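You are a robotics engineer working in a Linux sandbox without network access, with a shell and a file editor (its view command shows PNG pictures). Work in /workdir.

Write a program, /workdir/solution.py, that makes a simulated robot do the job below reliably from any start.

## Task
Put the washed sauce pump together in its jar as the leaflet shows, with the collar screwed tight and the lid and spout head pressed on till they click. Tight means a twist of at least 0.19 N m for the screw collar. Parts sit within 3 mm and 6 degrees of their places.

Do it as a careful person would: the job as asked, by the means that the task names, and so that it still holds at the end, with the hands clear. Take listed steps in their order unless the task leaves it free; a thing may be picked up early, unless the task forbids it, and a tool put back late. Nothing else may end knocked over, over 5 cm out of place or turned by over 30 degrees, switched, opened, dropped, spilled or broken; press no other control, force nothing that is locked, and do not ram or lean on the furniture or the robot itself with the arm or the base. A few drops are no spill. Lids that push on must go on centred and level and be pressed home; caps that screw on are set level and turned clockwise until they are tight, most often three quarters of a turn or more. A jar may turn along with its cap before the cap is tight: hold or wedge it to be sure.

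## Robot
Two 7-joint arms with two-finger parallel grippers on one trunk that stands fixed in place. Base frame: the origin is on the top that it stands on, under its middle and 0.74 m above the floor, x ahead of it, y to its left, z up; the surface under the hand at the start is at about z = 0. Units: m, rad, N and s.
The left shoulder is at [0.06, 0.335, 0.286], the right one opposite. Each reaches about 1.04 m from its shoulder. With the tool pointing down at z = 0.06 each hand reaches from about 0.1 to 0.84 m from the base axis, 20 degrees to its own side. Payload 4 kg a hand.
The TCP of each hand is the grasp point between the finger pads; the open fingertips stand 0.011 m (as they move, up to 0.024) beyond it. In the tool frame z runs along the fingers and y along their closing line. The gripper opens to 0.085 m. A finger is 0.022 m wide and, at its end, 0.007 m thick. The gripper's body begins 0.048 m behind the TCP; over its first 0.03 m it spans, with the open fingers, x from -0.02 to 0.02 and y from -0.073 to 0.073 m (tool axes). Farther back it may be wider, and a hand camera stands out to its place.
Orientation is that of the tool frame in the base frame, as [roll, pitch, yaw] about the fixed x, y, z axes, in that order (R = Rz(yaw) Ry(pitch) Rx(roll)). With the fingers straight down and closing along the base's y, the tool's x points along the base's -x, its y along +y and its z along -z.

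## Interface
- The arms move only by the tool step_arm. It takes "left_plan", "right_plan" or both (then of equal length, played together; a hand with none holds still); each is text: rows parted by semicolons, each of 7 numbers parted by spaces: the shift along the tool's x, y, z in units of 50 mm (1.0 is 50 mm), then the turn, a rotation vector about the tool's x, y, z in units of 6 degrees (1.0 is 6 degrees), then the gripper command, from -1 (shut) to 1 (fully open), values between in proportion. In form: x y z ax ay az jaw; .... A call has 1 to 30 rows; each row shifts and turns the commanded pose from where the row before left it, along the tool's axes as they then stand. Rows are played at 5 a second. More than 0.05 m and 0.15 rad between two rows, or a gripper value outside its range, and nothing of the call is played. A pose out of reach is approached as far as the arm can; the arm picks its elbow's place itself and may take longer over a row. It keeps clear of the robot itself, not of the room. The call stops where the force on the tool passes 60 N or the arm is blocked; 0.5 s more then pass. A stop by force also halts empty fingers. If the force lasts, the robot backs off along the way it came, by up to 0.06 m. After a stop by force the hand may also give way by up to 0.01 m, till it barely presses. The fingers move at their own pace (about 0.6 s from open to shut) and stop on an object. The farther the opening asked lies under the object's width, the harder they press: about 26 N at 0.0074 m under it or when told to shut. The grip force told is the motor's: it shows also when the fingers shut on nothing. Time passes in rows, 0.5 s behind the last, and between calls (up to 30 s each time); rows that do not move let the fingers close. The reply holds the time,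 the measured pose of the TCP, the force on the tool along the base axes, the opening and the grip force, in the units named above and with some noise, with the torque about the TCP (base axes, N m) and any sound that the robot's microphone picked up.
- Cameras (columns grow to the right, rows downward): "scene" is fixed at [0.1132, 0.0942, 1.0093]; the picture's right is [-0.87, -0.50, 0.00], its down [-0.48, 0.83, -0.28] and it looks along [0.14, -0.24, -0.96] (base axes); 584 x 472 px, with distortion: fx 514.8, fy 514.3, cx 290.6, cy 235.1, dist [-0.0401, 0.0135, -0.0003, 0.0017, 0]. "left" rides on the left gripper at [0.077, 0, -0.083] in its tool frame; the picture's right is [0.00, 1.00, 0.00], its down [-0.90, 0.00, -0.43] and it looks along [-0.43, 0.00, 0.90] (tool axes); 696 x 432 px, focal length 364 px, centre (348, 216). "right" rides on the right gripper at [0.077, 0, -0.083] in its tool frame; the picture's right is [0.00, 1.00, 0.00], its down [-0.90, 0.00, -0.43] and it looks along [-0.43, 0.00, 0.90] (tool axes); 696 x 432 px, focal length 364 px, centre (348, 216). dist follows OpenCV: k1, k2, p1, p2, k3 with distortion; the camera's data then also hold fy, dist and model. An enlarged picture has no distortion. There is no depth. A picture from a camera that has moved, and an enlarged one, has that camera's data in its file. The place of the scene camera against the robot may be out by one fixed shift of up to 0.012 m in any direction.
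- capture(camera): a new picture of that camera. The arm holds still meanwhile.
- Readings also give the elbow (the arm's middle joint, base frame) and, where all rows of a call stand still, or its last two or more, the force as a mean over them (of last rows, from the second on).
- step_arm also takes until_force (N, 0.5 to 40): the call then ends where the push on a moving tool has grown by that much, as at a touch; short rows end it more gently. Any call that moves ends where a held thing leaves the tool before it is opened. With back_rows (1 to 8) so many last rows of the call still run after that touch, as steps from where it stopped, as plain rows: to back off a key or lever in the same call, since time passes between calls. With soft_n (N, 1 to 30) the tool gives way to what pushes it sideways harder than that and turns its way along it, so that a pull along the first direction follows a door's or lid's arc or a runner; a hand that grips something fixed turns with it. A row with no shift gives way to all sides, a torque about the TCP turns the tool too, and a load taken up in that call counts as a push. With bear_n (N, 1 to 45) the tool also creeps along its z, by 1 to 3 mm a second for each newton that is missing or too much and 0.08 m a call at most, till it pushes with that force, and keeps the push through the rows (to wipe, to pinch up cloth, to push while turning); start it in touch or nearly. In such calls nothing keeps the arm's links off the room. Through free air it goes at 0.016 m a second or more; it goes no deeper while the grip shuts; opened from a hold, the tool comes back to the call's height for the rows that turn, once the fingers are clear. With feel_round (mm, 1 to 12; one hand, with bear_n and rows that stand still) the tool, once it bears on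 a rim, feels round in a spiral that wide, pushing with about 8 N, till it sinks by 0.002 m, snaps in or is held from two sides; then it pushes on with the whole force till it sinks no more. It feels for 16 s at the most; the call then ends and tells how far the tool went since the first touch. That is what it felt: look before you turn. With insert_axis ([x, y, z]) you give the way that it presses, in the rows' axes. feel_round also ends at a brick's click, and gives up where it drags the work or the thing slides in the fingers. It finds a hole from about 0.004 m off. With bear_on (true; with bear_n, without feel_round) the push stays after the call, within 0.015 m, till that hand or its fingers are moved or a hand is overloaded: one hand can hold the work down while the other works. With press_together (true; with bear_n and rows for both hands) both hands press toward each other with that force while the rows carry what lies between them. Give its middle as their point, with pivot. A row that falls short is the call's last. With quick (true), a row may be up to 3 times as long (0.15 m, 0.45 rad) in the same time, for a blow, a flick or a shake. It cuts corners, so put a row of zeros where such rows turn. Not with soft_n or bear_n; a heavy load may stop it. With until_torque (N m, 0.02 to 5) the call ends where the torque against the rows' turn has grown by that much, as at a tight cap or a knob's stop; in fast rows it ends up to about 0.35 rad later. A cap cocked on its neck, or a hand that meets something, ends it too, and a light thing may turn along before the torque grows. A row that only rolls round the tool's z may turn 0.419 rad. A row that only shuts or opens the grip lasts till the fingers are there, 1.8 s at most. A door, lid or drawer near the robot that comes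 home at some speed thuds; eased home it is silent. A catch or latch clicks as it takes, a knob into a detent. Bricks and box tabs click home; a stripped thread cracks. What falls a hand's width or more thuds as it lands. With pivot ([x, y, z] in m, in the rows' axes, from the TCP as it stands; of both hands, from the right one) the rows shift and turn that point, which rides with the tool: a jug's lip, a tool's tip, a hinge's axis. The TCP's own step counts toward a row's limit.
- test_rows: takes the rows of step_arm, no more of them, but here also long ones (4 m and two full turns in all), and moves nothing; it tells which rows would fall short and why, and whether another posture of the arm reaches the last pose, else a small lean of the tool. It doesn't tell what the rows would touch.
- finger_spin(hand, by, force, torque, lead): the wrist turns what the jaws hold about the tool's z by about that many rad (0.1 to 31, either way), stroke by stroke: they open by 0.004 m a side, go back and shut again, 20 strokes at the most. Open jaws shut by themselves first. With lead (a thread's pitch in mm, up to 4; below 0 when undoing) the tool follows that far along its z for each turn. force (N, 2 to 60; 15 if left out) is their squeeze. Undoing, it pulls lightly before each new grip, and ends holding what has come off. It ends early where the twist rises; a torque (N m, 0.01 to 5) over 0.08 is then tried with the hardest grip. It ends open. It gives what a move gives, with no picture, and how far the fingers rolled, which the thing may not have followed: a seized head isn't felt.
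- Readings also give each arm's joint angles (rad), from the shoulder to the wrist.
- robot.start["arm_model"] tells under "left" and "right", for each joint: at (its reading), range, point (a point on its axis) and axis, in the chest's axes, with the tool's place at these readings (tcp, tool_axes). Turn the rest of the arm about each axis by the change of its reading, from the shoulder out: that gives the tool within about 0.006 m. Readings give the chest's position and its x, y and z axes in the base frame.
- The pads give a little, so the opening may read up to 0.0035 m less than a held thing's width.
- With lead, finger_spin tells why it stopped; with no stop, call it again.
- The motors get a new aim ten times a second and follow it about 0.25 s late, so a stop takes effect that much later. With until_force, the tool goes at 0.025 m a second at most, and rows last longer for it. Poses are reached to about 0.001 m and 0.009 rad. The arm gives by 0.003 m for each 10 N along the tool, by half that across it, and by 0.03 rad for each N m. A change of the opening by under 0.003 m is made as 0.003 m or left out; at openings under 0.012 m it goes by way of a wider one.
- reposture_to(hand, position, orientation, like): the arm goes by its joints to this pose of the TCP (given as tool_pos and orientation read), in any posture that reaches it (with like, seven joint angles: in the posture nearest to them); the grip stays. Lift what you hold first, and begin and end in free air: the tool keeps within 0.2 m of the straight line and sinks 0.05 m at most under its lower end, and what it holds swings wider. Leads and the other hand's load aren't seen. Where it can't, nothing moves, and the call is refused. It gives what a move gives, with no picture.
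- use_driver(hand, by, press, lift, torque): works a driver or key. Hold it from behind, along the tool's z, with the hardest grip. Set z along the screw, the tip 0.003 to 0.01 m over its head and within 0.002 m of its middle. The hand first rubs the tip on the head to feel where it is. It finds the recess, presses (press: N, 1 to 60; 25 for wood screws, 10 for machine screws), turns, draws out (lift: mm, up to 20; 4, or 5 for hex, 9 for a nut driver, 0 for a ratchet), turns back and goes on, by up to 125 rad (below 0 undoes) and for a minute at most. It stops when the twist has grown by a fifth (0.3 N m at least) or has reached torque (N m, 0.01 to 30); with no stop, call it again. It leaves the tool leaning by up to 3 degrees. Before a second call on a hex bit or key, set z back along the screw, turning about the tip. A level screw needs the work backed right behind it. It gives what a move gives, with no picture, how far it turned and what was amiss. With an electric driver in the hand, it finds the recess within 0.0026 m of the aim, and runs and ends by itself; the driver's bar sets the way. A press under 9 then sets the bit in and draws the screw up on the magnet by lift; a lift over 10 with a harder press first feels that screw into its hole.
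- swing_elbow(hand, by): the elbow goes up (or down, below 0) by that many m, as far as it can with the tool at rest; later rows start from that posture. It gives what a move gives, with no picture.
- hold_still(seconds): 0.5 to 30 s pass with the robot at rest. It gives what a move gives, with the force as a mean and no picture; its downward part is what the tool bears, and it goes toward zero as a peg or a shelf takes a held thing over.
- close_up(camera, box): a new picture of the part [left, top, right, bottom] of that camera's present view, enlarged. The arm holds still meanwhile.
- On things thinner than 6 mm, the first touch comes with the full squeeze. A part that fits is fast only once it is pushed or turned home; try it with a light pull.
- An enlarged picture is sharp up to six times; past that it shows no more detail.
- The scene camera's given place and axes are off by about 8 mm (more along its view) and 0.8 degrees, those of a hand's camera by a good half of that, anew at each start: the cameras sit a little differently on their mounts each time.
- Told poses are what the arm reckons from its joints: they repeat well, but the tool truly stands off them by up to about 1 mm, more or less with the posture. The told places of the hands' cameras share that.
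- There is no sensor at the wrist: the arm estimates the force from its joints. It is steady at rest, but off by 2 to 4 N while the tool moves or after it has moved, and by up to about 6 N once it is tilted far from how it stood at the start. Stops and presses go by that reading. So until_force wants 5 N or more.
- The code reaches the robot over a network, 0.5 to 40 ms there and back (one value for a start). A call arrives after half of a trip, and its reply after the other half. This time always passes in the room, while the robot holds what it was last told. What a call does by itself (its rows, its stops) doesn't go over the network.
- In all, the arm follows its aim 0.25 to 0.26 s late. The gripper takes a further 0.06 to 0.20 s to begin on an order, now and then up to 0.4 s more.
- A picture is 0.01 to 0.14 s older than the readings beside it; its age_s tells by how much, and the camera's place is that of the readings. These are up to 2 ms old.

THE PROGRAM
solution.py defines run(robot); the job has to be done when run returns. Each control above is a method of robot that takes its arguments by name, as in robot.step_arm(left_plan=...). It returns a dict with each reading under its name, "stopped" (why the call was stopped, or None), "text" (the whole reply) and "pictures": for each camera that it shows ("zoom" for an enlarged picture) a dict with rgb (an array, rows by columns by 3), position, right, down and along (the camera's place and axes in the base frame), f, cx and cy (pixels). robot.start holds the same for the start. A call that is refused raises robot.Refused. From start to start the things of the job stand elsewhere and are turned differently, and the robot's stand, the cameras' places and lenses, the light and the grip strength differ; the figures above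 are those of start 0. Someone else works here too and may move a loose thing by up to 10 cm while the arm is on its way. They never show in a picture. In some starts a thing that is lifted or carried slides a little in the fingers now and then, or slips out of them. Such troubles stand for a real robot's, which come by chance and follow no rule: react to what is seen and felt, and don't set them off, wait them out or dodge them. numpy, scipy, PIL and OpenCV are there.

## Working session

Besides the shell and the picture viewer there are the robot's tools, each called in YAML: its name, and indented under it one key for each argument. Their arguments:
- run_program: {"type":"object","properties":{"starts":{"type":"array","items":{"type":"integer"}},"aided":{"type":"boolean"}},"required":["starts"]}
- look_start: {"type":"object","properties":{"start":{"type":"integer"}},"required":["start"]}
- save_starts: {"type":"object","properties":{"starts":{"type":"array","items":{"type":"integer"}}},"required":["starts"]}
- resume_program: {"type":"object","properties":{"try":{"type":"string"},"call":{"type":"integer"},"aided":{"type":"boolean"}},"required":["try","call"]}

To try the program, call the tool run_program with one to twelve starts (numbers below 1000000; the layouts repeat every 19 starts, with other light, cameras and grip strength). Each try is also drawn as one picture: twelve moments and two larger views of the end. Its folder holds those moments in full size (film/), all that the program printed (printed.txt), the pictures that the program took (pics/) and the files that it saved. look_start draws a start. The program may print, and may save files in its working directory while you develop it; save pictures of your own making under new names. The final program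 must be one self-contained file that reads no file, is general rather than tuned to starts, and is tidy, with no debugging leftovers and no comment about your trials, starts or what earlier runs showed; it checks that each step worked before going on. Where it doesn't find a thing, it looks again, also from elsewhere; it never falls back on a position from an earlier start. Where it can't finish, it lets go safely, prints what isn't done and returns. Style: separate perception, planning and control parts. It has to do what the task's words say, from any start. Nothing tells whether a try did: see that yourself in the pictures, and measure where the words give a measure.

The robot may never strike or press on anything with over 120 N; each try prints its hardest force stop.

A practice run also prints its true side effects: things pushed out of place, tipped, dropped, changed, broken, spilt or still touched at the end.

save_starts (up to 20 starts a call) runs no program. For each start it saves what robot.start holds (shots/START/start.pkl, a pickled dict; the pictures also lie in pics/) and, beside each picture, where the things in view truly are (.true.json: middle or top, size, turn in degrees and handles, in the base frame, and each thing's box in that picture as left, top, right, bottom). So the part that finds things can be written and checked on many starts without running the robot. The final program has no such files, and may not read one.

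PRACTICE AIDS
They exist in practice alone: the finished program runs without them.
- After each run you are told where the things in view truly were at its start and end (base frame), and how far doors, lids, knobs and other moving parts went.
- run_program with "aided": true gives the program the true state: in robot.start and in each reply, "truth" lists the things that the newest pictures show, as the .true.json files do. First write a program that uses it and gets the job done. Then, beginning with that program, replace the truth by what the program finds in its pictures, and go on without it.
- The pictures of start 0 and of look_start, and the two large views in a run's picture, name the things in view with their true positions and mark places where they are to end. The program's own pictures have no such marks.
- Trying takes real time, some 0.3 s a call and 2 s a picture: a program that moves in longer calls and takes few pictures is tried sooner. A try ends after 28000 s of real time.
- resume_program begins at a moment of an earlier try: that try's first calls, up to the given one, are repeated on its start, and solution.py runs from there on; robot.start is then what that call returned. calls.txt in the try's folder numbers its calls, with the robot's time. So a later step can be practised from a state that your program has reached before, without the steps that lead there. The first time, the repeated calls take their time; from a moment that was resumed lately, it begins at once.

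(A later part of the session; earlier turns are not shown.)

View /workdir/v/ov.png

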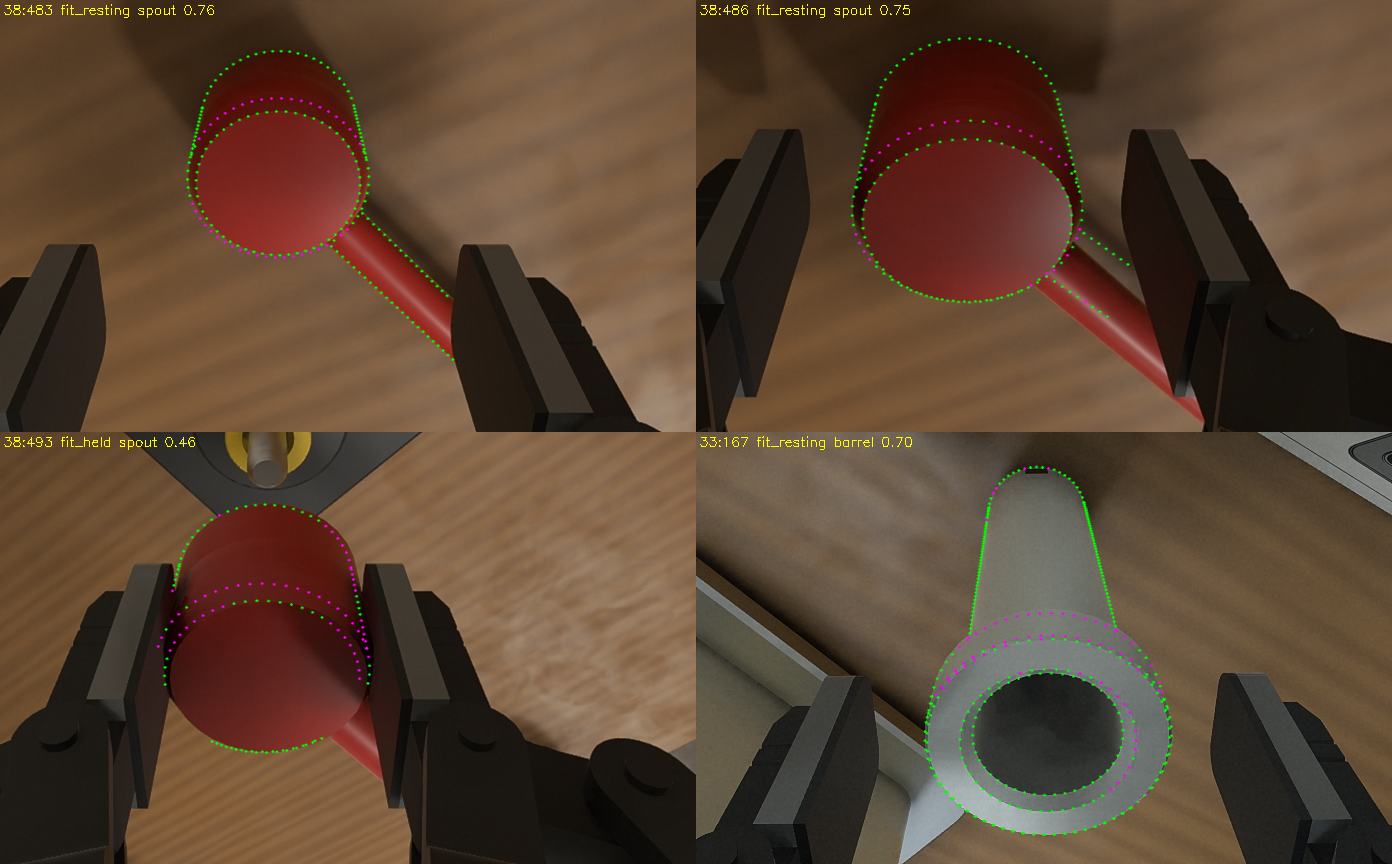

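```bash
cd /workdir && ls && wc -l src/* dev/*.py && cat src/00_head.py src/10_geometry.py src/20_shapes.py src/25_parts.py src/27_hand.py
```

```text
dev
pics
runs
shots
solution.py
src
start0
v
    27 src/00_head.py
   102 src/10_geometry.py
   202 src/20_shapes.py
    89 src/25_parts.py
    56 src/27_hand.py
   241 src/30_edges.py
   168 src/35_finding.py
   226 src/50_planning.py
   120 src/60_control.py
   210 src/70_bench.py
   295 src/80_job.py
    56 dev/ba.py
     7 dev/build.py
    22 dev/drop.py
    22 dev/e1.py
    43 dev/e2.py
    29 dev/e3.py
    43 dev/e4.py
    90 dev/e5.py
    12 dev/e6.py
    22 dev/e7.py
    84 dev/explib.py
    84 dev/hook.py
    17 dev/kin0.py
    49 dev/lib.py
    14 dev/mont.py
    10 dev/ov.py
    10 dev/pic.py
     2 dev/prof.py
    10 dev/show.py
    50 dev/spy.py
    16 dev/stats.py
    15 dev/t1.py
    13 dev/t10.py
     9 dev/t11.py
     9 dev/t12.py
    25 dev/t13.py
    27 dev/t14.py
    21 dev/t15.py
     3 dev/t16.py
    12 dev/t17.py
    21 dev/t18.py
    16 dev/t19.py
     8 dev/t2.py
    12 dev/t20.py
    24 dev/t3.py
    20 dev/t4.py
    29 dev/t5.py
    25 dev/t6.py
     9 dev/t7.py
    30 dev/t8.py
    30 dev/t9.py
  2786 total
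"""Puts the sauce pump together in its jar, in the order of the leaflet.

The file has five parts: geometry, the shapes of the things, perception, planning and control.
The job itself comes last. Units are m, rad and N, and poses are 4 x 4 matrices in the base frame.
"""
import re
from copy import copy
from dataclasses import dataclass
from functools import cached_property, lru_cache
from itertools import product

import cv2
import numpy as np
from scipy.optimize import least_squares
from scipy.spatial.transform import Rotation

MM = 0.001
AHEAD, LEFT, UP = np.eye(3)


class Trouble(Exception):
    """A step did not work out; the message says why."""


class DeadEnd(Exception):
    """The job cannot go on; the message says why."""


# ======================================================================================
# Geometry
# ======================================================================================

def make_pose(position=(0, 0, 0), rotation=None):
    pose = np.eye(4)
    pose[:3, 3] = position
    if rotation is not None:
        pose[:3, :3] = rotation
    return pose


def turn(rotvec):
    return Rotation.from_rotvec(rotvec).as_matrix()


def rotvec_of(rotation):
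    return Rotation.from_matrix(rotation).as_rotvec()


def turn_onto(start, end):
    """The least rotation that takes one unit vector onto another."""
    axis = np.cross(start, end)
    return turn(unit(axis) * np.arctan2(np.linalg.norm(axis), start @ end))


def upright(x, y, z=0.0, yaw=0.0):
    return make_pose((x, y, z), turn([0, 0, yaw]))


def inverse(pose):
    return make_pose(-pose[:3, :3].T @ pose[:3, 3], pose[:3, :3].T)


def transform(pose, points):
    return np.asarray(points) @ pose[:3, :3].T + pose[:3, 3]


def shifted(pose, shift):
    return make_pose(pose[:3, 3] + shift, pose[:3, :3])


def raised(pose, height):
    return shifted(pose, height * UP)


def turned(pose, angle, centre=None):
    """The pose after a turn about the vertical through the centre, or through its own origin."""
    return displaced(pose, [0, 0, 0, 0, 0, angle], make_pose(pose[:3, 3] if centre is None else centre))


def displaced(pose, step, frame):
    """The pose after a shift (step[:3]) and a turn (step[3:]) in the given frame."""
    return frame @ make_pose(step[:3], turn(step[3:])) @ inverse(frame) @ pose


def blend(start, end, share):
    rotation = start[:3, :3] @ turn(share * rotvec_of(start[:3, :3].T @ end[:3, :3]))
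    return make_pose((1 - share) * start[:3, 3] + share * end[:3, 3], rotation)


def distance(a, b):
    return float(np.linalg.norm(a[:3, 3] - b[:3, 3]))


def ground_distance(a, b):
    return float(np.linalg.norm(a[:2, 3] - b[:2, 3]))


def angle_between(a, b):
    return float(np.linalg.norm(rotvec_of(a[:3, :3].T @ b[:3, :3])))


def yaw_of(pose):
    return float(np.arctan2(pose[1, 0], pose[0, 0]))


def tilt_of(pose):
    return float(np.arccos(np.clip(pose[2, 2], -1, 1)))


def is_standing(pose):
    return tilt_of(pose) < 0.5


def wrap(angle, period=2 * np.pi):
    return (angle + period / 2) % period - period / 2


def unit(vectors):
    return vectors / np.maximum(np.linalg.norm(vectors, axis=-1, keepdims=True), 1e-12)


def heading(yaw):
    return np.array([np.cos(yaw), np.sin(yaw), 0.0])


def tool_pose(position, yaw, pitch=0.0):
    """Fingers down, the hand's camera looking towards yaw; pitch swings the fingers that way too."""
    return make_pose(position, turn([0, 0, yaw]) @ turn([0, -pitch, 0]) @ np.diag([-1.0, 1.0, -1.0]))

# ======================================================================================
# Shapes: what the things and the hands look like
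# ======================================================================================

class Box:
    """A box between two corners."""

    def __init__(self, corner, opposite):
        self.low, self.high = np.minimum(corner, opposite), np.maximum(corner, opposite)

    @cached_property
    def corners(self):
        return np.array(list(product(*zip(self.low, self.high))))

    def gap(self, points):
        return np.linalg.norm(np.maximum(np.maximum(self.low - points, points - self.high), 0), axis=-1)

    def entry(self, points, eye):
        """How far from each point its line to the eye enters the box; infinite where it misses."""
        rays = unit(eye - points) + 1e-12
        first, second = (self.low - points) / rays, (self.high - points) / rays
        enters, leaves = np.maximum(np.minimum(first, second).max(axis=1), 0), np.maximum(first, second).min(axis=1)
        return np.where((leaves > enters) & (enters < np.linalg.norm(eye - points, axis=1)), enters, np.inf)

    def hides(self, points, eye):
        return np.isfinite(self.entry(points, eye)) & (self.gap(eye) > 0)


class Turned:
    """A solid swept round its z axis from a closed profile of (radius, height) in mm.

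    With a core, the profile runs round a rectangle of these half widths, which rounds its corners,
    and hole is the radius of a bore through that rectangle.
    The profile's corners are the edges that a camera sees, but for those listed as blank.
    """
    CELL = 0.1 * MM
    RAY_STEPS = np.cumsum(np.minimum(0.3 * MM * 1.15 ** np.arange(64), 2.5 * MM))

    def __init__(self, profile, core=(0, 0), hole=0, frame=None, blank=()):
        self.profile, self.core, self.hole = np.array(profile, float) * MM, np.array(core) * MM, hole * MM
        self.frame = np.eye(4) if frame is None else frame
        self.corners = [corner for i, corner in enumerate(self.profile) if corner[0] > 0 and i not in blank]
        (_, bottom), (radius, top) = self.profile.min(axis=0), self.profile.max(axis=0)
        self.bounds = Box((*(-self.core - radius), bottom), (*(self.core + radius), top))
        self.floor = bottom - 2 * self.CELL
        cells = np.rint((self.profile - [0, self.floor]) / self.CELL).astype(np.int32)
        section = cv2.fillPoly(np.zeros(cells.max(axis=0)[::-1] + 3, np.uint8), [cells], 1)
        self.section = cv2.erode(section, np.ones((3, 3), np.uint8))

    def contains(self, local):
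        radius = np.linalg.norm(np.maximum(np.abs(local[..., :2]) - self.core, 0), axis=-1)
        rows = np.clip((local[..., 2] - self.floor) / self.CELL + 0.5, 0, self.section.shape[0] - 1)
        columns = np.minimum(radius / self.CELL + 0.5, self.section.shape[1] - 1)
        inside = self.section[rows.astype(int), columns.astype(int)] > 0
        return inside & (np.hypot(local[..., 0], local[..., 1]) > self.hole) if self.hole else inside

    def hides(self, points, eye):
        points, eye = transform(inverse(self.frame), points), transform(inverse(self.frame), eye)
        entry = self.bounds.entry(points, eye)
        hidden = np.isfinite(entry)
        lengths = entry[hidden, None] + self.RAY_STEPS
        along_rays = points[hidden, None] + unit(eye - points[hidden])[:, None] * lengths[..., None]
        hidden[hidden] = self.contains(along_rays).any(axis=1)
        return hidden

    def loop(self, radius, height, spacing):
        """Points and tangents all round the solid at one point of its profile."""
        count = 4 * max(2, int(np.ceil(radius * np.pi / 2 / spacing)))
        angles = (np.arange(count) + 0.5) * 2 * np.pi / count
        outward = np.stack([np.cos(angles), np.sin(angles)], axis=1)
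        points = radius * outward + self.core * np.sign(outward)
        for side in np.array([[1, 0], [0, 1], [-1, 0], [0, -1]]):
            half = abs(self.core @ side[::-1])
            run = np.linspace(-half, half, int(2 * half / spacing) + 2)[1:-1, None]
            points = np.vstack([points, side * (self.core + radius) + run * side[::-1]])
            outward = np.vstack([outward, np.tile(side, (len(run), 1))])
        tangents = np.stack([-outward[:, 1], outward[:, 0], np.zeros(len(points))], axis=1)
        return np.column_stack([points, np.full(len(points), height)]), tangents

    def outlines(self, eye, spacing):
        """The straight outlines of the round walls, as seen from the eye."""
        lines = []
        for (radius, bottom), (next_radius, top) in zip(self.profile, self.profile[1:]):
            if radius == next_radius > 0 and top - bottom > spacing and np.hypot(*eye[:2]) > 1.2 * radius:
                heights = np.arange(bottom + spacing / 2, top, spacing)
                for sign in (-1, 1):
                    angle = np.arctan2(eye[1], eye[0]) + sign * np.arccos(radius / np.hypot(*eye[:2]))
                    lines.append((radius * heading(angle) + np.outer(heights, UP), np.tile(UP, (len(heights), 1))))
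        return lines

    def edges(self, eye, spacing):
        lines = [self.loop(radius, height, spacing) for radius, height in self.corners]
        if not self.core.any():
            lines += self.outlines(transform(inverse(self.frame), eye), spacing)
        return [(transform(self.frame, points), tangents @ self.frame[:3, :3].T) for points, tangents in lines]

    def surface(self, spacing):
        parts = []
        for start, end in zip(self.profile, np.roll(self.profile, -1, axis=0)):
            count = int(np.linalg.norm(end - start) / spacing) + 1
            parts += [self.loop(*corner, spacing)[0] for corner in np.linspace(start, end, count, endpoint=False)
                      if corner[0] > 0]
        across = [np.linspace(-half, half, int(2 * half / spacing) + 1) for half in self.core]
        parts += [np.array(list(product(*across, [height]))) for radius, height in self.profile if radius == 0]
        return transform(self.frame, np.vstack(parts))


class Sphere(Turned):
    """A polished ball that rests on z = 0. Besides its outline it shows the horizon, mirrored."""

    def __init__(self, radius):
        angles = np.linspace(0, np.pi, 25)
        super().__init__(radius * np.stack([np.sin(angles), 1 - np.cos(angles)], axis=1))
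        self.radius = radius * MM

    def edges(self, eye, spacing):
        sight = eye - self.radius * UP
        sine = self.radius / np.linalg.norm(sight)
        frame = make_pose(self.radius * UP, turn_onto(UP, unit(sight)))
        points, tangents = self.loop(self.radius * np.sqrt(1 - sine ** 2), self.radius * sine, spacing)
        normals = unit(unit(sight) + unit(self.loop(self.radius, 0, spacing)[0]))
        return [(transform(frame, points), tangents @ frame[:3, :3].T),
                (self.radius * (UP + normals), unit(np.roll(normals, -1, axis=0) - np.roll(normals, 1, axis=0)))]


class Coil(Turned):
    """A right-handed spring of round wire; rises lists (turns, height in mm) along the wire."""

    def __init__(self, radius, wire, rises):
        self.turns, heights = np.array(rises, float).T
        top = heights[-1] + wire
        super().__init__([(radius - wire, 0), (radius + wire, 0), (radius + wire, top), (radius - wire, top)])
        self.radius, self.wire, self.heights = radius * MM, wire * MM, heights * MM

    def contains(self, local):
        share = np.arctan2(local[..., 1], local[..., 0]) / (2 * np.pi) % 1
        nearest = np.rint(np.interp(local[..., 2], self.heights, self.turns) - share) + share
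        above = local[..., 2] - np.interp(nearest, self.turns, self.heights)
        return np.hypot(np.hypot(local[..., 0], local[..., 1]) - self.radius, above) < 0.8 * self.wire

    def edges(self, eye, spacing):
        turns = np.arange(0, self.turns[-1], 1.5 * spacing / (2 * np.pi * self.radius))
        line = np.column_stack([self.radius * np.cos(2 * np.pi * turns), self.radius * np.sin(2 * np.pi * turns),
                                np.interp(turns, self.turns, self.heights)])
        tangents = unit(np.gradient(line, axis=0))
        across = self.wire * unit(np.cross(tangents, eye - line))
        return [(line + across, tangents), (line - across, tangents)]


class Shape:
    """One or more solids in a common frame. Grain is the spacing of the points that stand for its surface."""

    def __init__(self, *solids, grain=3 * MM):
        self.solids, self.grain = solids, grain

    def hides(self, points, eye):
        """Which points lie behind this shape, as seen from the eye."""
        return np.any([solid.hides(points, eye) for solid in self.solids], axis=0)

    def edges(self, eye, spacing):
        """Points and tangents of the edges that the eye sees."""
        lines = [line for solid in self.solids for line in solid.edges(eye, spacing * self.grain / (3 * MM))]
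        points, tangents = (np.vstack(part) for part in zip(*lines))
        seen = ~self.hides(points, eye)
        return points[seen], tangents[seen]

    @cached_property
    def surface(self):
        points = np.vstack([solid.surface(self.grain) for solid in self.solids])
        return points[np.unique(np.rint(points / self.grain), axis=0, return_index=True)[1]]

    @cached_property
    def middle(self):
        return (self.surface.min(axis=0) + self.surface.max(axis=0)) / 2

    @cached_property
    def radius(self):
        return float(np.linalg.norm(self.surface - self.middle, axis=1).max())

    @cached_property
    def samples(self):
        """A few dozen points from all over the surface."""
        return self.surface[np.linspace(0, len(self.surface) - 1, 40).astype(int)]

    def heights(self, pose):
        """The lowest and the highest z of the shape at the pose."""
        heights = transform(pose, self.surface)[:, 2]
        return heights.min(), heights.max()

    def resting(self, rotation):
        """The pose in which the shape, turned like this, rests on z = 0 with its middle over the origin."""
        pose = make_pose(-rotation @ self.middle, rotation)
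        return raised(pose, -self.heights(pose)[0])


def hidden_from(eye, points, screens):
    """Which points lie behind one of the screens, a list of (shape, pose)."""
    hidden = np.zeros(len(points), bool)
    for shape, pose in screens:
        to_shape = inverse(pose)
        hidden[~hidden] = shape.hides(transform(to_shape, points[~hidden]), transform(to_shape, eye))
    return hidden

# ======================================================================================
# The things of the job. Each has its origin under its axis, where it meets the table when it stands.
# ======================================================================================

@dataclass
class Thing:
    """What a thing looks like, and how it can lie on the table."""
    shape: Shape
    colour: str
    period: float = 0.0     # the turn after which it looks the same when it stands; 0 where it is round
    falls: tuple = ()       # the other ways in which it comes to rest, as degrees about its y and then its x axis
    swing: float = np.pi    # how far it may stand turned
    bulk: Shape = None      # what it hides of other things, where its shape has gaps
    sure: float = 0.6       # the support that leaves no doubt about a fit

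    @cached_property
    def lies(self):
        """Its poses at rest, the standing one first."""
        return [self.shape.resting(Rotation.from_euler("yx", fall, degrees=True).as_matrix())
                for fall in ((0, 0), *self.falls)]

    @property
    def coarse_step(self):
        """The step at which a wide view is searched for it."""
        return float(np.clip(self.shape.radius / 9, 2.5 * MM, 8 * MM))

    def middle(self, pose):
        return transform(pose, self.shape.middle)

    def top(self, pose):
        return transform(pose, 2 * self.shape.middle[2] * UP)

    def on_table(self, pose):
        """The pose in which it would rest on the table, straight under the given one."""
        rotation = turn(yaw_of(pose) * UP) if is_standing(pose) else pose[:3, :3]
        return shifted(self.shape.resting(rotation), self.middle(pose) * (1, 1, 0))


def lying_along(start, direction):
    """A frame at start (in mm) whose z axis runs in the given direction of the y-z plane."""
    return make_pose(np.array(start) * MM, turn([np.arctan2(-direction[0], direction[1]), 0, 0]))


ON_SIDE, OVERTURNED = (90, 0), (180, 0)
THINGS = dict(
    jar=Thing(Shape(Turned([(0, 0), (14, 0), (14, 9), (13, 10), (0, 10)], core=(63, 63)),
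                    Turned([(4, 10), (10, 10), (10, 99), (9, 100), (5, 100), (4, 99)], core=(50, 50), blank=(0,)),
                    grain=4 * MM),
              "grey", np.pi / 2),
    leaflet=Thing(Shape(Turned([(0, -2), (1, -2), (1, 0), (0, 0)], core=(152, 209), blank=(1,),
                               frame=make_pose((0.0765, 0, 0.1335), turn([0, -np.radians(60), 0]))), grain=0.012),
                  "grey", 2 * np.pi, swing=0.4),
    lid=Thing(Shape(Turned([(0, 8), (11, 8), (11, 12), (9, 14), (0, 14)], core=(50, 50), hole=16.3),
                    Turned([(1, 0), (3.5, 0), (3.5, 8), (1, 8)], core=(50, 50)),
                    Turned([(16.3, 8), (22.2, 8), (22.2, 14), (22.2, 33), (21.2, 34), (18.3, 34), (16.3, 32)],
                           blank=(0, 1))),
              "grey", np.pi / 2),
    spout=Thing(Shape(Turned([(8.6, 0), (18, 0), (19, 1), (19, 30), (17, 32), (0, 32), (0, 14), (6, 14), (6, 2.5)]),
                      Turned([(0, 0), (5.2, 0), (5.2, 60), (0, 60)], frame=lying_along((0, -18, 22), (-1, 0)),
                             blank=(1, 2)),
                      Turned([(0, 0), (5.2, 0), (5.2, 13), (0, 13)], frame=lying_along((0, -80.5, 20), (-0.45, -0.9)),
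                             blank=(1,))),
                "red", 2 * np.pi, ((90, 9), (-90, 9), OVERTURNED)),
    bush=Thing(Shape(Turned([(8.6, 0), (11.4, 0), (12.4, 1), (12.4, 8), (20.4, 8), (20.4, 16.6), (20, 17),
                             (6.8, 17), (6.4, 16.6), (6.4, 2.2)])),
               "blue", 0, (ON_SIDE, OVERTURNED)),
    ring=Thing(Shape(Turned([(8.6, 0), (13.5, 0), (13.9, 0.4), (13.9, 15.6), (13.5, 16), (8.6, 16),
                             (6.7, 14.1), (6.7, 1.9)])),
               "yellow", 0, (ON_SIDE,)),
    collar=Thing(Shape(Turned([(23, 0), (28, 0), (28, 34.5), (26.5, 36), (10.3, 36), (9.8, 35.5), (9.8, 32),
                               (23, 32)])),
                 "grey", 0, (ON_SIDE, OVERTURNED)),
    barrel=Thing(Shape(Turned([(0, 0), (13, 0), (16, 3), (16, 114), (21, 114), (21, 121.6), (20.6, 122),
                               (15, 122), (13, 120), (13, 10), (0, 10)], blank=(9,))),
                 "grey", 0, ((87.5, 0),)),
    rest=Thing(Shape(Turned([(0, 0), (1, 0), (1, 10), (0, 10)], core=(24, 24)),
                     Turned([(5.5, 10), (9.3, 10), (9.3, 20), (5.5, 20)], blank=(0,))),
               "plain", np.pi / 2),
    spring=Thing(Shape(Coil(11, 1, [(0, 1), (1, 3), (9, 55), (10, 57)])), "grey", 2 * np.pi, (ON_SIDE,),
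                 bulk=Shape(Turned([(10, 0), (12, 0), (12, 58), (10, 58)])), sure=0.5),
    plunger=Thing(Shape(Turned([(0, 0), (10.4, 0), (12.4, 2), (12.4, 16), (6, 16), (6, 94.2), (4.2, 96), (0, 96)])),
                  "plain", 0, ((94.7, 0),)),
    ball=Thing(Shape(Sphere(9)), "plain"),
)

POST = Shape(Turned([(0, 0), (52, 0), (52, 300), (0, 300)]), grain=0.01)
TRUNK = Shape(Turned([(0, 0), (65, 0), (65, 300), (0, 300)]), grain=0.01)
FIXTURES = [(POST, upright(0.06, 0.335)), (POST, upright(0.06, -0.335)), (TRUNK, upright(0, 0))]
HAND_CAMERA = np.array([0.077, 0, -0.083])


def fingertip(opening):
    """How far the fingertips stand beyond the TCP."""
    return float(np.sqrt(0.05715 ** 2 - (opening / 2 - 0.0054) ** 2)) - 0.0325


def hand_boxes(opening):
    """Boxes round the hand and the wrist, in the tool frame."""
    tip, half = fingertip(opening), opening / 2
    boxes = [Box((-0.02, -0.038, -0.08), (0.02, 0.038, -0.048)),
             Box((-0.056, -0.045, -0.15), (0.045, 0.045, -0.076)),
             Box((0.04, -0.022, -0.12), (0.098, 0.022, -0.074)),
             Box((-0.05, -0.05, -0.36), (0.09, 0.05, -0.145))]
    for side in (-1, 1):
        boxes += [Box((-0.011, side * half, tip - 0.006), (0.011, side * (half + 0.0075), tip)),
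                  Box((-0.011, side * half, tip - 0.045), (0.011, side * (half + 0.015), tip - 0.006)),
                  Box((-0.02, side * max(half - 0.012, 0.007), -0.08), (0.02, side * (half + 0.035), tip - 0.045))]
    return boxes


@dataclass
class Part:
    """How one part goes in, and how it is held."""
    name: str
    host: str               # the thing whose top it is aimed at
    seat: float             # the height at which it comes to rest there
    width: float            # where the fingers hold it when it stands
    hold: float             # how far over its bottom the fingertips are then
    waist: tuple = None     # the width and the place along its axis where they hold it after a fall
    press: float = None     # the opening with which the fingertips can press on its top
    snaps: bool = False
    thread: float = 0.0     # how far it is screwed down from its seat
    covers: tuple = None    # for a polished part that sinks into the barrel: a circle there that it then hides

    @property
    def thing(self):
        return THINGS[self.name]

    @property
    def home(self):
        return self.seat - self.thread


PARTS = (
    Part("lid", "jar", 0.092, 0.0444, 0.018, press=0.032, snaps=True),
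    Part("barrel", "lid", 0.014, 0.042, 0.108, waist=(0.032, 0.075), press=0.028),
    Part("ball", "barrel", 0.020, 0.018, 0.002, covers=(0.004, 0.006)),
    Part("spring", "barrel", 0.040, 0.024, 0.043, waist=(0.024, 0.036), covers=(0.0113, 0.026)),
    Part("plunger", "barrel", 0.098, 0.012, 0.078, waist=(0.012, 0.062), press=0.0),
    Part("bush", "plunger", 0.128, 0.0408, 0.005, waist=(0.0408, 0.012), press=0.018),
    Part("collar", "lid", 0.123, 0.056, 0.020, waist=(0.056, 0.018), press=0.032, thread=0.009),
    Part("ring", "plunger", 0.150, 0.0278, 0.003, waist=(0.0278, 0.008), press=0.015),
    Part("spout", "plunger", 0.180, 0.038, 0.012, waist=(0.038, 0.008), press=0.0, snaps=True),
)
```

```bash
cd /workdir && cat src/30_edges.py src/35_finding.py
```

```text
# ======================================================================================
# Perception: fitting the shapes to the edges and colours of a picture
# ======================================================================================

EDGE_LEVEL = 4.0        # an edge this many times as strong as the picture's grain counts half
COLOURS = dict(         # least and greatest tint, measured from that of the table
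    grey=((-0.8, -0.12), (-0.15, 0.12)), plain=((-0.8, -0.12), (0.3, 0.12)),
    blue=((-9, -9), (-0.7, 9)), yellow=((0, 0.15), (9, 9)), red=((0, -9), (9, -0.15)))


def sample(image, pixels):
    return cv2.remap(image, np.asarray(pixels, np.float32), None, cv2.INTER_LINEAR)


class Picture:
    """A picture and the maps that are drawn from it, which are blank where it is not shown.

    The maps are large, so only the latest few of all pictures are kept.
    """

    def __init__(self, rgb, table_tint, shown=True):
        self.rgb, self.table_tint, self.shown = np.ascontiguousarray(rgb), table_tint, shown

    def tint(self):
        """Red against blue and green against both, whatever the brightness, measured from the table's tint."""
        red, green, blue = cv2.split(np.log(cv2.GaussianBlur(self.rgb.astype(np.float32), (0, 0), 1.0) + 8))
        return cv2.merge([red - blue, green - (red + blue) / 2]) - np.float32(self.table_tint)

    @lru_cache(8)
    def gradients(self):
        """The products xx, xy and yy of the gradient, as multiples of the picture's grain."""
        image = cv2.GaussianBlur(np.log(self.rgb.astype(np.float32) + 25), (0, 0), 0.9)
        gx, gy = (cv2.Scharr(image, cv2.CV_32F, *order, scale=1 / 32) for order in ((1, 0), (0, 1)))
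        xx, xy, yy = (sum(cv2.split(product)) for product in (gx * gx, gx * gy, gy * gy))
        scale = np.float32(self.shown / np.clip(np.median((xx + yy)[::3, ::3]), 0.003 ** 2, 0.012 ** 2))
        return cv2.merge([xx * scale, xy * scale, yy * scale])

    @lru_cache(14)
    def directions(self, blur):
        """The edges' directions, as doubled angles, spread over blur pixels."""
        xx, xy, yy = cv2.split(self.gradients())
        total = xx + yy + EDGE_LEVEL ** 2
        return cv2.GaussianBlur(cv2.merge([(xx - yy) / total, 2 * xy / total]), (0, 0), blur)

    @lru_cache(16)
    def coloured(self, colour):
        """1 where the picture has this colour and -1 where it has another."""
        return np.where(cv2.inRange(self.tint(), *COLOURS[colour]), 1, -1).astype(np.float32) * self.shown


class View:
    """A picture with the pose of its camera. Screens are the (shape, pose) that may stand in the way."""

    def __init__(self, shot, pose, table_tint=0.0):
        self.picture, self.pose, self.screens = Picture(shot["rgb"], table_tint), pose, []
        self.focal = float(shot["f"])
        self.centre = np.array([shot["cx"], shot["cy"]]) - 0.5
        self.size = np.array(self.picture.rgb.shape[1::-1])

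    @property
    def eye(self):
        return self.pose[:3, 3]

    def behind(self, screens):
        """The same view with these screens."""
        view = copy(self)
        view.screens = list(screens)
        return view

    def corrected(self, correction):
        """The same view from a camera that sits a little differently on its mount."""
        view = copy(self)
        view.pose = self.pose @ correction
        return view

    def cleared(self, height):
        """The same view with no edges or colours left where its screens hide a level top."""
        columns, rows = np.meshgrid(*(np.arange(2, size, 4) for size in self.size))
        hidden = self.hidden(self.on_plane(np.column_stack([columns.ravel(), rows.ravel()]), height + MM))
        hidden = cv2.dilate(hidden.reshape(rows.shape).astype(np.uint8), np.ones((3, 3), np.uint8))
        view = self.behind([])
        view.picture = Picture(self.picture.rgb, self.picture.table_tint,
                               cv2.resize(hidden, self.size, interpolation=cv2.INTER_NEAREST) == 0)
        return view

    def pixels(self, local):
        return local[..., :2] / np.maximum(local[..., 2:], 1e-3) * self.focal + self.centre

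    def project(self, points):
        return self.pixels(transform(inverse(self.pose), points))

    def project_shifted(self, points, shifts):
        """The pixels of the points, one row for each shift."""
        local = transform(inverse(self.pose), points).astype(np.float32)
        moves = (shifts @ self.pose[:3, :3]).astype(np.float32)
        scale = self.focal / np.maximum(local[:, 2] + moves[:, 2:], 1e-3)
        return cv2.merge([(local[:, i] + moves[:, i, None]) * scale + float(self.centre[i]) for i in (0, 1)])

    def on_plane(self, pixels, height):
        """Where the rays through these pixels meet a level plane."""
        slopes = (pixels - self.centre) / self.focal
        rays = np.column_stack([slopes, np.ones(len(slopes))]) @ self.pose[:3, :3].T
        return self.eye + rays * (height - self.eye[2]) / np.minimum(rays[:, 2:], -1e-3)

    def pixel_size(self, point):
        return np.linalg.norm(point - self.eye) / self.focal

    def covers(self, points):
        pixels = self.project(points)
        return np.all((pixels > 3) & (pixels < self.size - 4), axis=-1)

    def hidden(self, points):
        return hidden_from(self.eye, points, self.screens)

    def shows(self, points):
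        return self.covers(points) & ~self.hidden(points)


def visible_edges(shape, pose, view, spacing):
    """The shape's edges that nothing hides: points in its own frame and normals in the picture."""
    points, tangents = shape.edges(transform(inverse(pose), view.eye), spacing)
    seen = ~view.hidden(transform(pose, points))
    points, tangents = points[seen], tangents[seen]
    along = unit(view.project(transform(pose, points + 1e-4 * tangents)) - view.project(transform(pose, points)))
    return points, along[:, ::-1] * [1, -1]


@dataclass
class Matches:
    """Edge points of a shape and the edges of a picture that lie next to them."""
    view: View
    points: np.ndarray
    normals: np.ndarray
    pixels: np.ndarray
    weights: np.ndarray

    def misses(self, camera_from_shape):
        """How far each point is from its edge, in m at the point."""
        local = transform(camera_from_shape, self.points)
        return ((self.view.pixels(local) - self.pixels) * self.normals).sum(axis=1) * local[:, 2] / self.view.focal

    def residuals(self, camera_from_shape, scale):
        """Misses whose squares grow slowly beyond the scale, so that stray edges count for little."""
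        misses = self.misses(camera_from_shape)
        weights = self.weights * 40 / max(self.weights.sum(), 20)
        return np.sign(misses) * np.sqrt(weights * np.log1p((misses / scale) ** 2))


def match_edges(shape, pose, view, reach, spacing=1.2 * MM):
    """Looks across each visible edge point, reach metres either way, for the picture's nearest clear edge."""
    points, normals = visible_edges(shape, pose, view, spacing)
    covered = view.covers(transform(pose, points))
    points, normals = points[covered], normals[covered]
    if len(points) == 0:
        return Matches(view, points, normals, normals, np.zeros(0))
    span = max(reach / view.pixel_size(transform(pose, points).mean(axis=0)), 1.5)
    offsets = np.arange(-np.ceil(span) - 1, np.ceil(span) + 2)
    start = view.project(transform(pose, points))
    xx, xy, yy = cv2.split(sample(view.picture.gradients(), start[:, None] + offsets[:, None] * normals[:, None]))
    nx, ny = normals[:, :1], normals[:, 1:]
    energy = np.maximum(xx * nx * nx + 2 * xy * nx * ny + yy * ny * ny, 0)
    strength = np.sqrt(energy)
    before, middle, after = strength[:, :-2], strength[:, 1:-1], strength[:, 2:]
    clear = (energy / (xx + yy + 1e-6)) ** 4 * energy / (energy + EDGE_LEVEL ** 2)
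    merit = clear[:, 1:-1] * ((middle > before) & (middle >= after))
    rows = np.arange(len(points))
    best = np.argmax(merit * np.exp(-0.5 * (offsets[1:-1] / (0.7 * span)) ** 2), axis=1)
    b, m, a = before[rows, best], middle[rows, best], after[rows, best]
    offset = offsets[1:-1][best] + np.clip(0.5 * (a - b) / np.maximum(2 * m - a - b, 1e-6), -0.5, 0.5)
    return Matches(view, points, normals, start + offset[:, None] * normals, merit[rows, best])


@dataclass
class Fit:
    """Where a thing was found, and the share of its visible edges that the picture bears out."""
    pose: np.ndarray
    support: float


def judge(thing, pose, view):
    """How well the view bears out that the thing is at the pose."""
    tolerance = max(0.4 * MM, thing.shape.radius / 100, 1.2 * view.pixel_size(thing.middle(pose)))
    found = match_edges(thing.shape, pose, view, tolerance)
    close = np.abs(found.misses(inverse(view.pose) @ pose)) < tolerance
    points = transform(pose, thing.shape.surface)
    points = points[view.shows(points)]
    if len(close) < 15 or len(points) == 0:
        return Fit(pose, 0.0)
    colour_share = (sample(view.picture.coloured(thing.colour), view.project(points[:, None])) > 0).mean()
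    return Fit(pose, float((found.weights * close).mean() * min(2 * colour_share, 1)))


def refine(thing, pose, view, frame, spread, reach):
    """Moves the thing onto edges within reach. Spread tells how free each shift and turn in the frame is."""
    spread, step, to_camera = np.asarray(spread, float), np.zeros(6), inverse(view.pose)
    for scale in np.geomspace(reach, max(reach / 8, 0.3 * MM), 4):
        found = match_edges(thing.shape, displaced(pose, step * spread, frame), view, scale)

        def residuals(values):
            return [*found.residuals(to_camera @ displaced(pose, values * spread, frame), scale / 2), *values]

        step = least_squares(residuals, step, max_nfev=8).x
    return judge(thing, displaced(pose, step * spread, frame), view)


def edge_scores(thing, pose, view, shifts, blur):
    """For each shifted copy of the pose, a rough score of its edges that forgives errors of blur metres."""
    points, normals = visible_edges(thing.shape, pose, view, max(2.5 * MM, blur))
    if len(points) < 8:
        return np.zeros(len(shifts))
    directions = view.picture.directions(1.3 ** max(round(np.log(blur / view.pixel_size(thing.middle(pose))) / 0.26), 0))
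    doubled = np.stack([normals[:, 0] ** 2 - normals[:, 1] ** 2, 2 * normals[:, 0] * normals[:, 1]], axis=1)
    found = (sample(directions, view.project_shifted(transform(pose, points), batch)).reshape(len(batch), -1)
             for batch in np.array_split(shifts, len(shifts) // 800 + 1))
    return np.concatenate([rows @ doubled.ravel().astype(np.float32) for rows in found]) / len(points)


def search(thing, pose, view, shifts, blur):
    scores = edge_scores(thing, pose, view, shifts, blur)
    return Fit(shifted(pose, shifts[np.argmax(scores)]), float(scores.max()))


def best_of(fits):
    return max(fits, key=lambda fit: fit.support)


def lattice(reach, step, directions=(AHEAD, LEFT)):
    """Shifts along the directions, as far as reach either way."""
    run = np.arange(-np.ceil(reach / step), np.ceil(reach / step) + 1) * step
    return np.array(list(product(run, repeat=len(directions)))) @ np.array(directions)


def turns_of(thing, pose, step, reach=np.pi):
    """The pose and its turns about the vertical that differ by step metres at the thing's rim."""
    period = 2 * np.pi if abs(pose[2, 2]) < 0.9 else thing.period
    rim = np.linalg.norm((transform(pose, thing.shape.surface) - thing.middle(pose))[:, :2], axis=1).max()
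    reach = min(reach, period / 2)
    count = int(np.ceil(reach * rim / step))
    angles = np.linspace(-reach, reach, 2 * count + 1)[int(0 < period == 2 * reach):]
    return [turned(pose, angle, thing.middle(pose)) for angle in angles]
def glance(thing, pose, views, shifts):
    """Like search, over several wide views, where it also counts that the thing stands out by its colour."""
    totals, counts = np.zeros((2, len(shifts)))
    for view in views:
        pixels = view.project_shifted(transform(pose, thing.shape.samples), shifts)
        inside = sample(view.picture.coloured(thing.colour), pixels)
        shares = (inside != 0).mean(axis=1)
        counts += shares
        likely = (inside > 0).mean(axis=1) > 0.1 + 0.25 * shares
        if likely.any():
            around = sample(view.picture.coloured(thing.colour), 2 * pixels[likely] - pixels[likely].mean(axis=1)[:, None])
            totals[likely] += ((around < 0).mean(axis=1) - (inside[likely] < 0).mean(axis=1)) / 2 * shares[likely]
            totals[likely] += edge_scores(thing, pose, view, shifts[likely], 0.6 * thing.coarse_step)
    scores = totals / (counts + 0.5)
    return Fit(shifted(pose, shifts[np.argmax(scores)]), float(scores.max()))


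def rate(thing, pose, views):
    """How well wide views, taken together, bear out that the thing is near the pose. None if they cannot tell."""
    shares = np.array([view.shows(transform(pose, thing.shape.samples)).mean() for view in views])
    clearest = [i for i in np.argsort(-shares)[:3] if shares[i] > 0.4]
    if shares[clearest].sum() < 0.75:
        return None
    fits = [fit_resting(thing, pose, views[i], 8 * MM) for i in clearest]
    looks = [glance(thing, fit.pose, [views[i]], np.zeros((1, 3))).support for i, fit in zip(clearest, fits)]
    return Fit(best_of(fits).pose, float(np.mean([fit.support for fit in fits]) + np.mean(looks)) / 2)


def scan(thing, lies, views, region, height=0.0):
    """The places, the best first, where wide views show the thing in one of these lies on a level top."""
    tile, places, cleared = 0.12, [], [view.cleared(height) for view in views]
    shifts = lattice(tile / 2, thing.coarse_step)
    poses = [pose for lie in lies for pose in turns_of(thing, raised(lie, height), 2.5 * thing.coarse_step,
                                                     thing.swing)]
    for x, y in product(*(np.arange(low, high, tile) + tile / 2 for low, high in region)):
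        points = thing.middle(poses[0]) + (x, y, 0) + shifts
        near = [view for view in cleared if view.covers(points).any()]
        if any(sample(view.picture.coloured(thing.colour), view.project(points[None])).max() > 0 for view in near):
            places += [glance(thing, shifted(pose, (x, y, 0)), near, shifts) for pose in poses]
    return distinct(thing, filter(None, (rate(thing, fit.pose, views) for fit in distinct(thing, places)[:4])))


def distinct(thing, fits):
    """The fits, the best first, without those that lie right next to a better one."""
    kept = []
    for fit in sorted(fits, key=lambda fit: -fit.support):
        middle = thing.middle(fit.pose)
        if fit.support > 0 and all(np.linalg.norm(middle - thing.middle(other.pose)) > 0.01 for other in kept):
            kept.append(fit)
    return kept


def fit_resting(thing, guess, view, reach):
    """The best fit, within reach of the guess, of a thing that rests on a level top."""
    step = max(reach / 8, MM)
    swing = np.pi if thing.shape.radius < 0.04 else 1.5 * reach / thing.shape.radius
    rough = best_of(search(thing, pose, view, lattice(reach, step), step)
                    for pose in turns_of(thing, guess, 3 * step, swing)).pose
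    frame = make_pose(thing.middle(rough), rough[:3, :3])
    if is_standing(rough):
        return refine(thing, rough, view, frame, (0.01, 0.01, 0.4 * MM, 0.003, 0.003, 0.5), 2 * step)
    return refine(thing, rough, view, frame, (0.005, 0.005, 0.005, 0.1, 0.1, 0.5), 2 * step)


def fit_held(thing, guess, view, pads):
    """The best fit of a thing that may have slid down or swung between the pads, whose frame is given."""
    slides = np.outer(np.arange(-4, 21) * MM, -guess[:3, 2])
    swung = [displaced(guess, (0, 0, 0, 0, angle, 0), pads) for angle in np.linspace(-0.2, 0.2, 17)]
    rough = best_of(search(thing, pose, view, slides, MM) for pose in swung).pose
    return best_of(refine(thing, pose, view, pads, (0.7 * MM, 0.5 * MM, 5 * MM, 0.01, 0.05, 0.03), 2 * MM)
                   for pose in (guess, rough))


def fit_threaded(thing, guess, view, rise):
    """The best fit of a thing that stands on the upright axis of the guess, up to rise above it."""
    angles = np.linspace(-0.3, 0.3, 13) if thing.period else [0]
    poses = [raised(turned(guess, angle), height) for angle in angles for height in np.arange(0, rise, 2 * MM)]
    rough = best_of(search(thing, pose, view, lattice(MM, MM), MM) for pose in poses).pose
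    spread = (0.5 * MM, 0.5 * MM, 5 * MM, 0.02, 0.02, 0.2)
    return refine(thing, rough, view, make_pose(thing.top(rough)), spread, 2 * MM)


def covers_dark(barrel, view, radius, height):
    """Whether something bright hides this circle of the barrel's black valve seat, in a view down its bore."""
    def brightness(radius, height):
        circle = np.array([radius * heading(angle) + height * UP for angle in np.linspace(0, 2 * np.pi, 48)])
        return np.median(sample(view.picture.rgb, view.project(transform(barrel, circle))[None]))

    return brightness(radius, height) > 0.7 * brightness(0.013, 0.1)


def calibrate(thing, guess, views):
    """The correction of a camera's mount, and the pose of a thing on the table, that explain all its views."""
    spread = np.array([0.005, 0.005, 0.005, 0.008, 0.008, 0.008, 0.02, 0.02, 0.0005, 0.002, 0.002, 0.1])

    def unpack(values):
        steps = values * spread
        return make_pose(steps[:3], turn(steps[3:6])), displaced(guess, steps[6:], guess)

    def residuals(values):
        correction, pose = unpack(values)
        return np.concatenate([found.residuals(inverse(view.pose @ correction) @ pose, scale / 2)
                               for view, found in zip(views, matches)] + [values])

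    values, matches, shifts = np.zeros(12), [], lattice(0.024, 3 * MM, np.eye(3))
    for view in views:
        rough = best_of(search(thing, pose, view, shifts, 2.5 * MM) for pose in turns_of(thing, guess, 5 * MM, 0.05))
        alone = refine(thing, rough.pose, view, rough.pose, (0.02, 0.02, 0.02, 0.015, 0.015, 0.1), 4 * MM)
        matches.append(match_edges(thing.shape, alone.pose, view, MM))
    for scale, reach in zip(np.array([10, 3, 1.5, 0.8, 0.4]) * MM, np.array([3, 1.5, 0.8, 0.4, 0.4]) * MM):
        values = least_squares(residuals, values, max_nfev=10).x
        correction, pose = unpack(values)
        matches = [match_edges(thing.shape, pose, view.corrected(correction), reach) for view in views]
    return correction, Fit(pose, float(np.median([judge(thing, pose, view.corrected(correction)).support
                                                  for view in views])))


def face_label(jar, views):
    """The jar's pose, turned by quarters so that its -y wall is the one with the most print on it."""
    across, up = np.meshgrid(np.arange(-36, 36, 0.5) * MM, np.arange(47, 60) * MM)
    wall = np.column_stack([across.ravel(), np.full(across.size, -0.0603), up.ravel()])

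    def print_on(pose):
        points, amounts = transform(pose, wall), []
        for view in views:
            if unit(view.eye - points.mean(axis=0)) @ -pose[:3, 1] > 0.1 and view.shows(points).all():
                shades = np.log(sample(view.picture.rgb, view.project(points).reshape(*up.shape, 2))[..., 1] + 10.0)
                amounts.append(cv2.morphologyEx(shades, cv2.MORPH_BLACKHAT, np.ones((1, 13), np.uint8)).mean())
        return np.median(amounts) if amounts else 0.025

    return max((turned(jar, quarter * np.pi / 2) for quarter in range(4)), key=print_on)


class Camera:
    """The camera on one hand. Its pose follows from that of the tool, read at rest."""

    def __init__(self, robot, arm):
        self.robot, self.arm, self.calibrated = robot, arm, False
        picture = robot.start["pictures"][arm.side]
        axes = Rotation.from_matrix(np.column_stack([picture[axis] for axis in ("right", "down", "along")]))
        self.mount = inverse(arm.pose) @ make_pose(picture["position"], axes.as_matrix())
        self.lens = View(picture, np.eye(4))

    def capture(self):
        self.arm.settle()
        return self.robot.capture(camera=self.arm.side)["pictures"][self.arm.side]

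    @cached_property
    def table_tint(self):
        """How the table under the hand looks to this camera."""
        view = View(self.capture(), self.arm.pose @ self.mount)
        table = lattice(0.15, 0.01) + self.arm.pose[:3, 3] * (1, 1, 0)
        return np.median(sample(view.picture.tint(), view.project(table[None, view.covers(table)]))[0], axis=0)

    def look(self):
        return View(self.capture(), self.arm.pose @ self.mount, self.table_tint)

    def zoom(self, points, margin):
        """An enlarged view of the points, with margin metres to spare around them."""
        self.arm.settle()
        pose = self.arm.pose @ self.mount
        local = transform(inverse(pose), points)
        pixels, spare = self.lens.project(local), margin / self.lens.pixel_size(local.mean(axis=0))
        low, high = np.clip([pixels.min(axis=0) - spare, pixels.max(axis=0) + spare], 0, self.lens.size)
        size = self.lens.size * max(*(high - low) / self.lens.size, 1 / 6)
        corner = np.clip((low + high - size) / 2, 0, self.lens.size - size)
        box = [int(value) for value in (*corner, *(corner + size))]
        return View(self.robot.close_up(camera=self.arm.side, box=box)["pictures"]["zoom"], pose, self.table_tint)
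```

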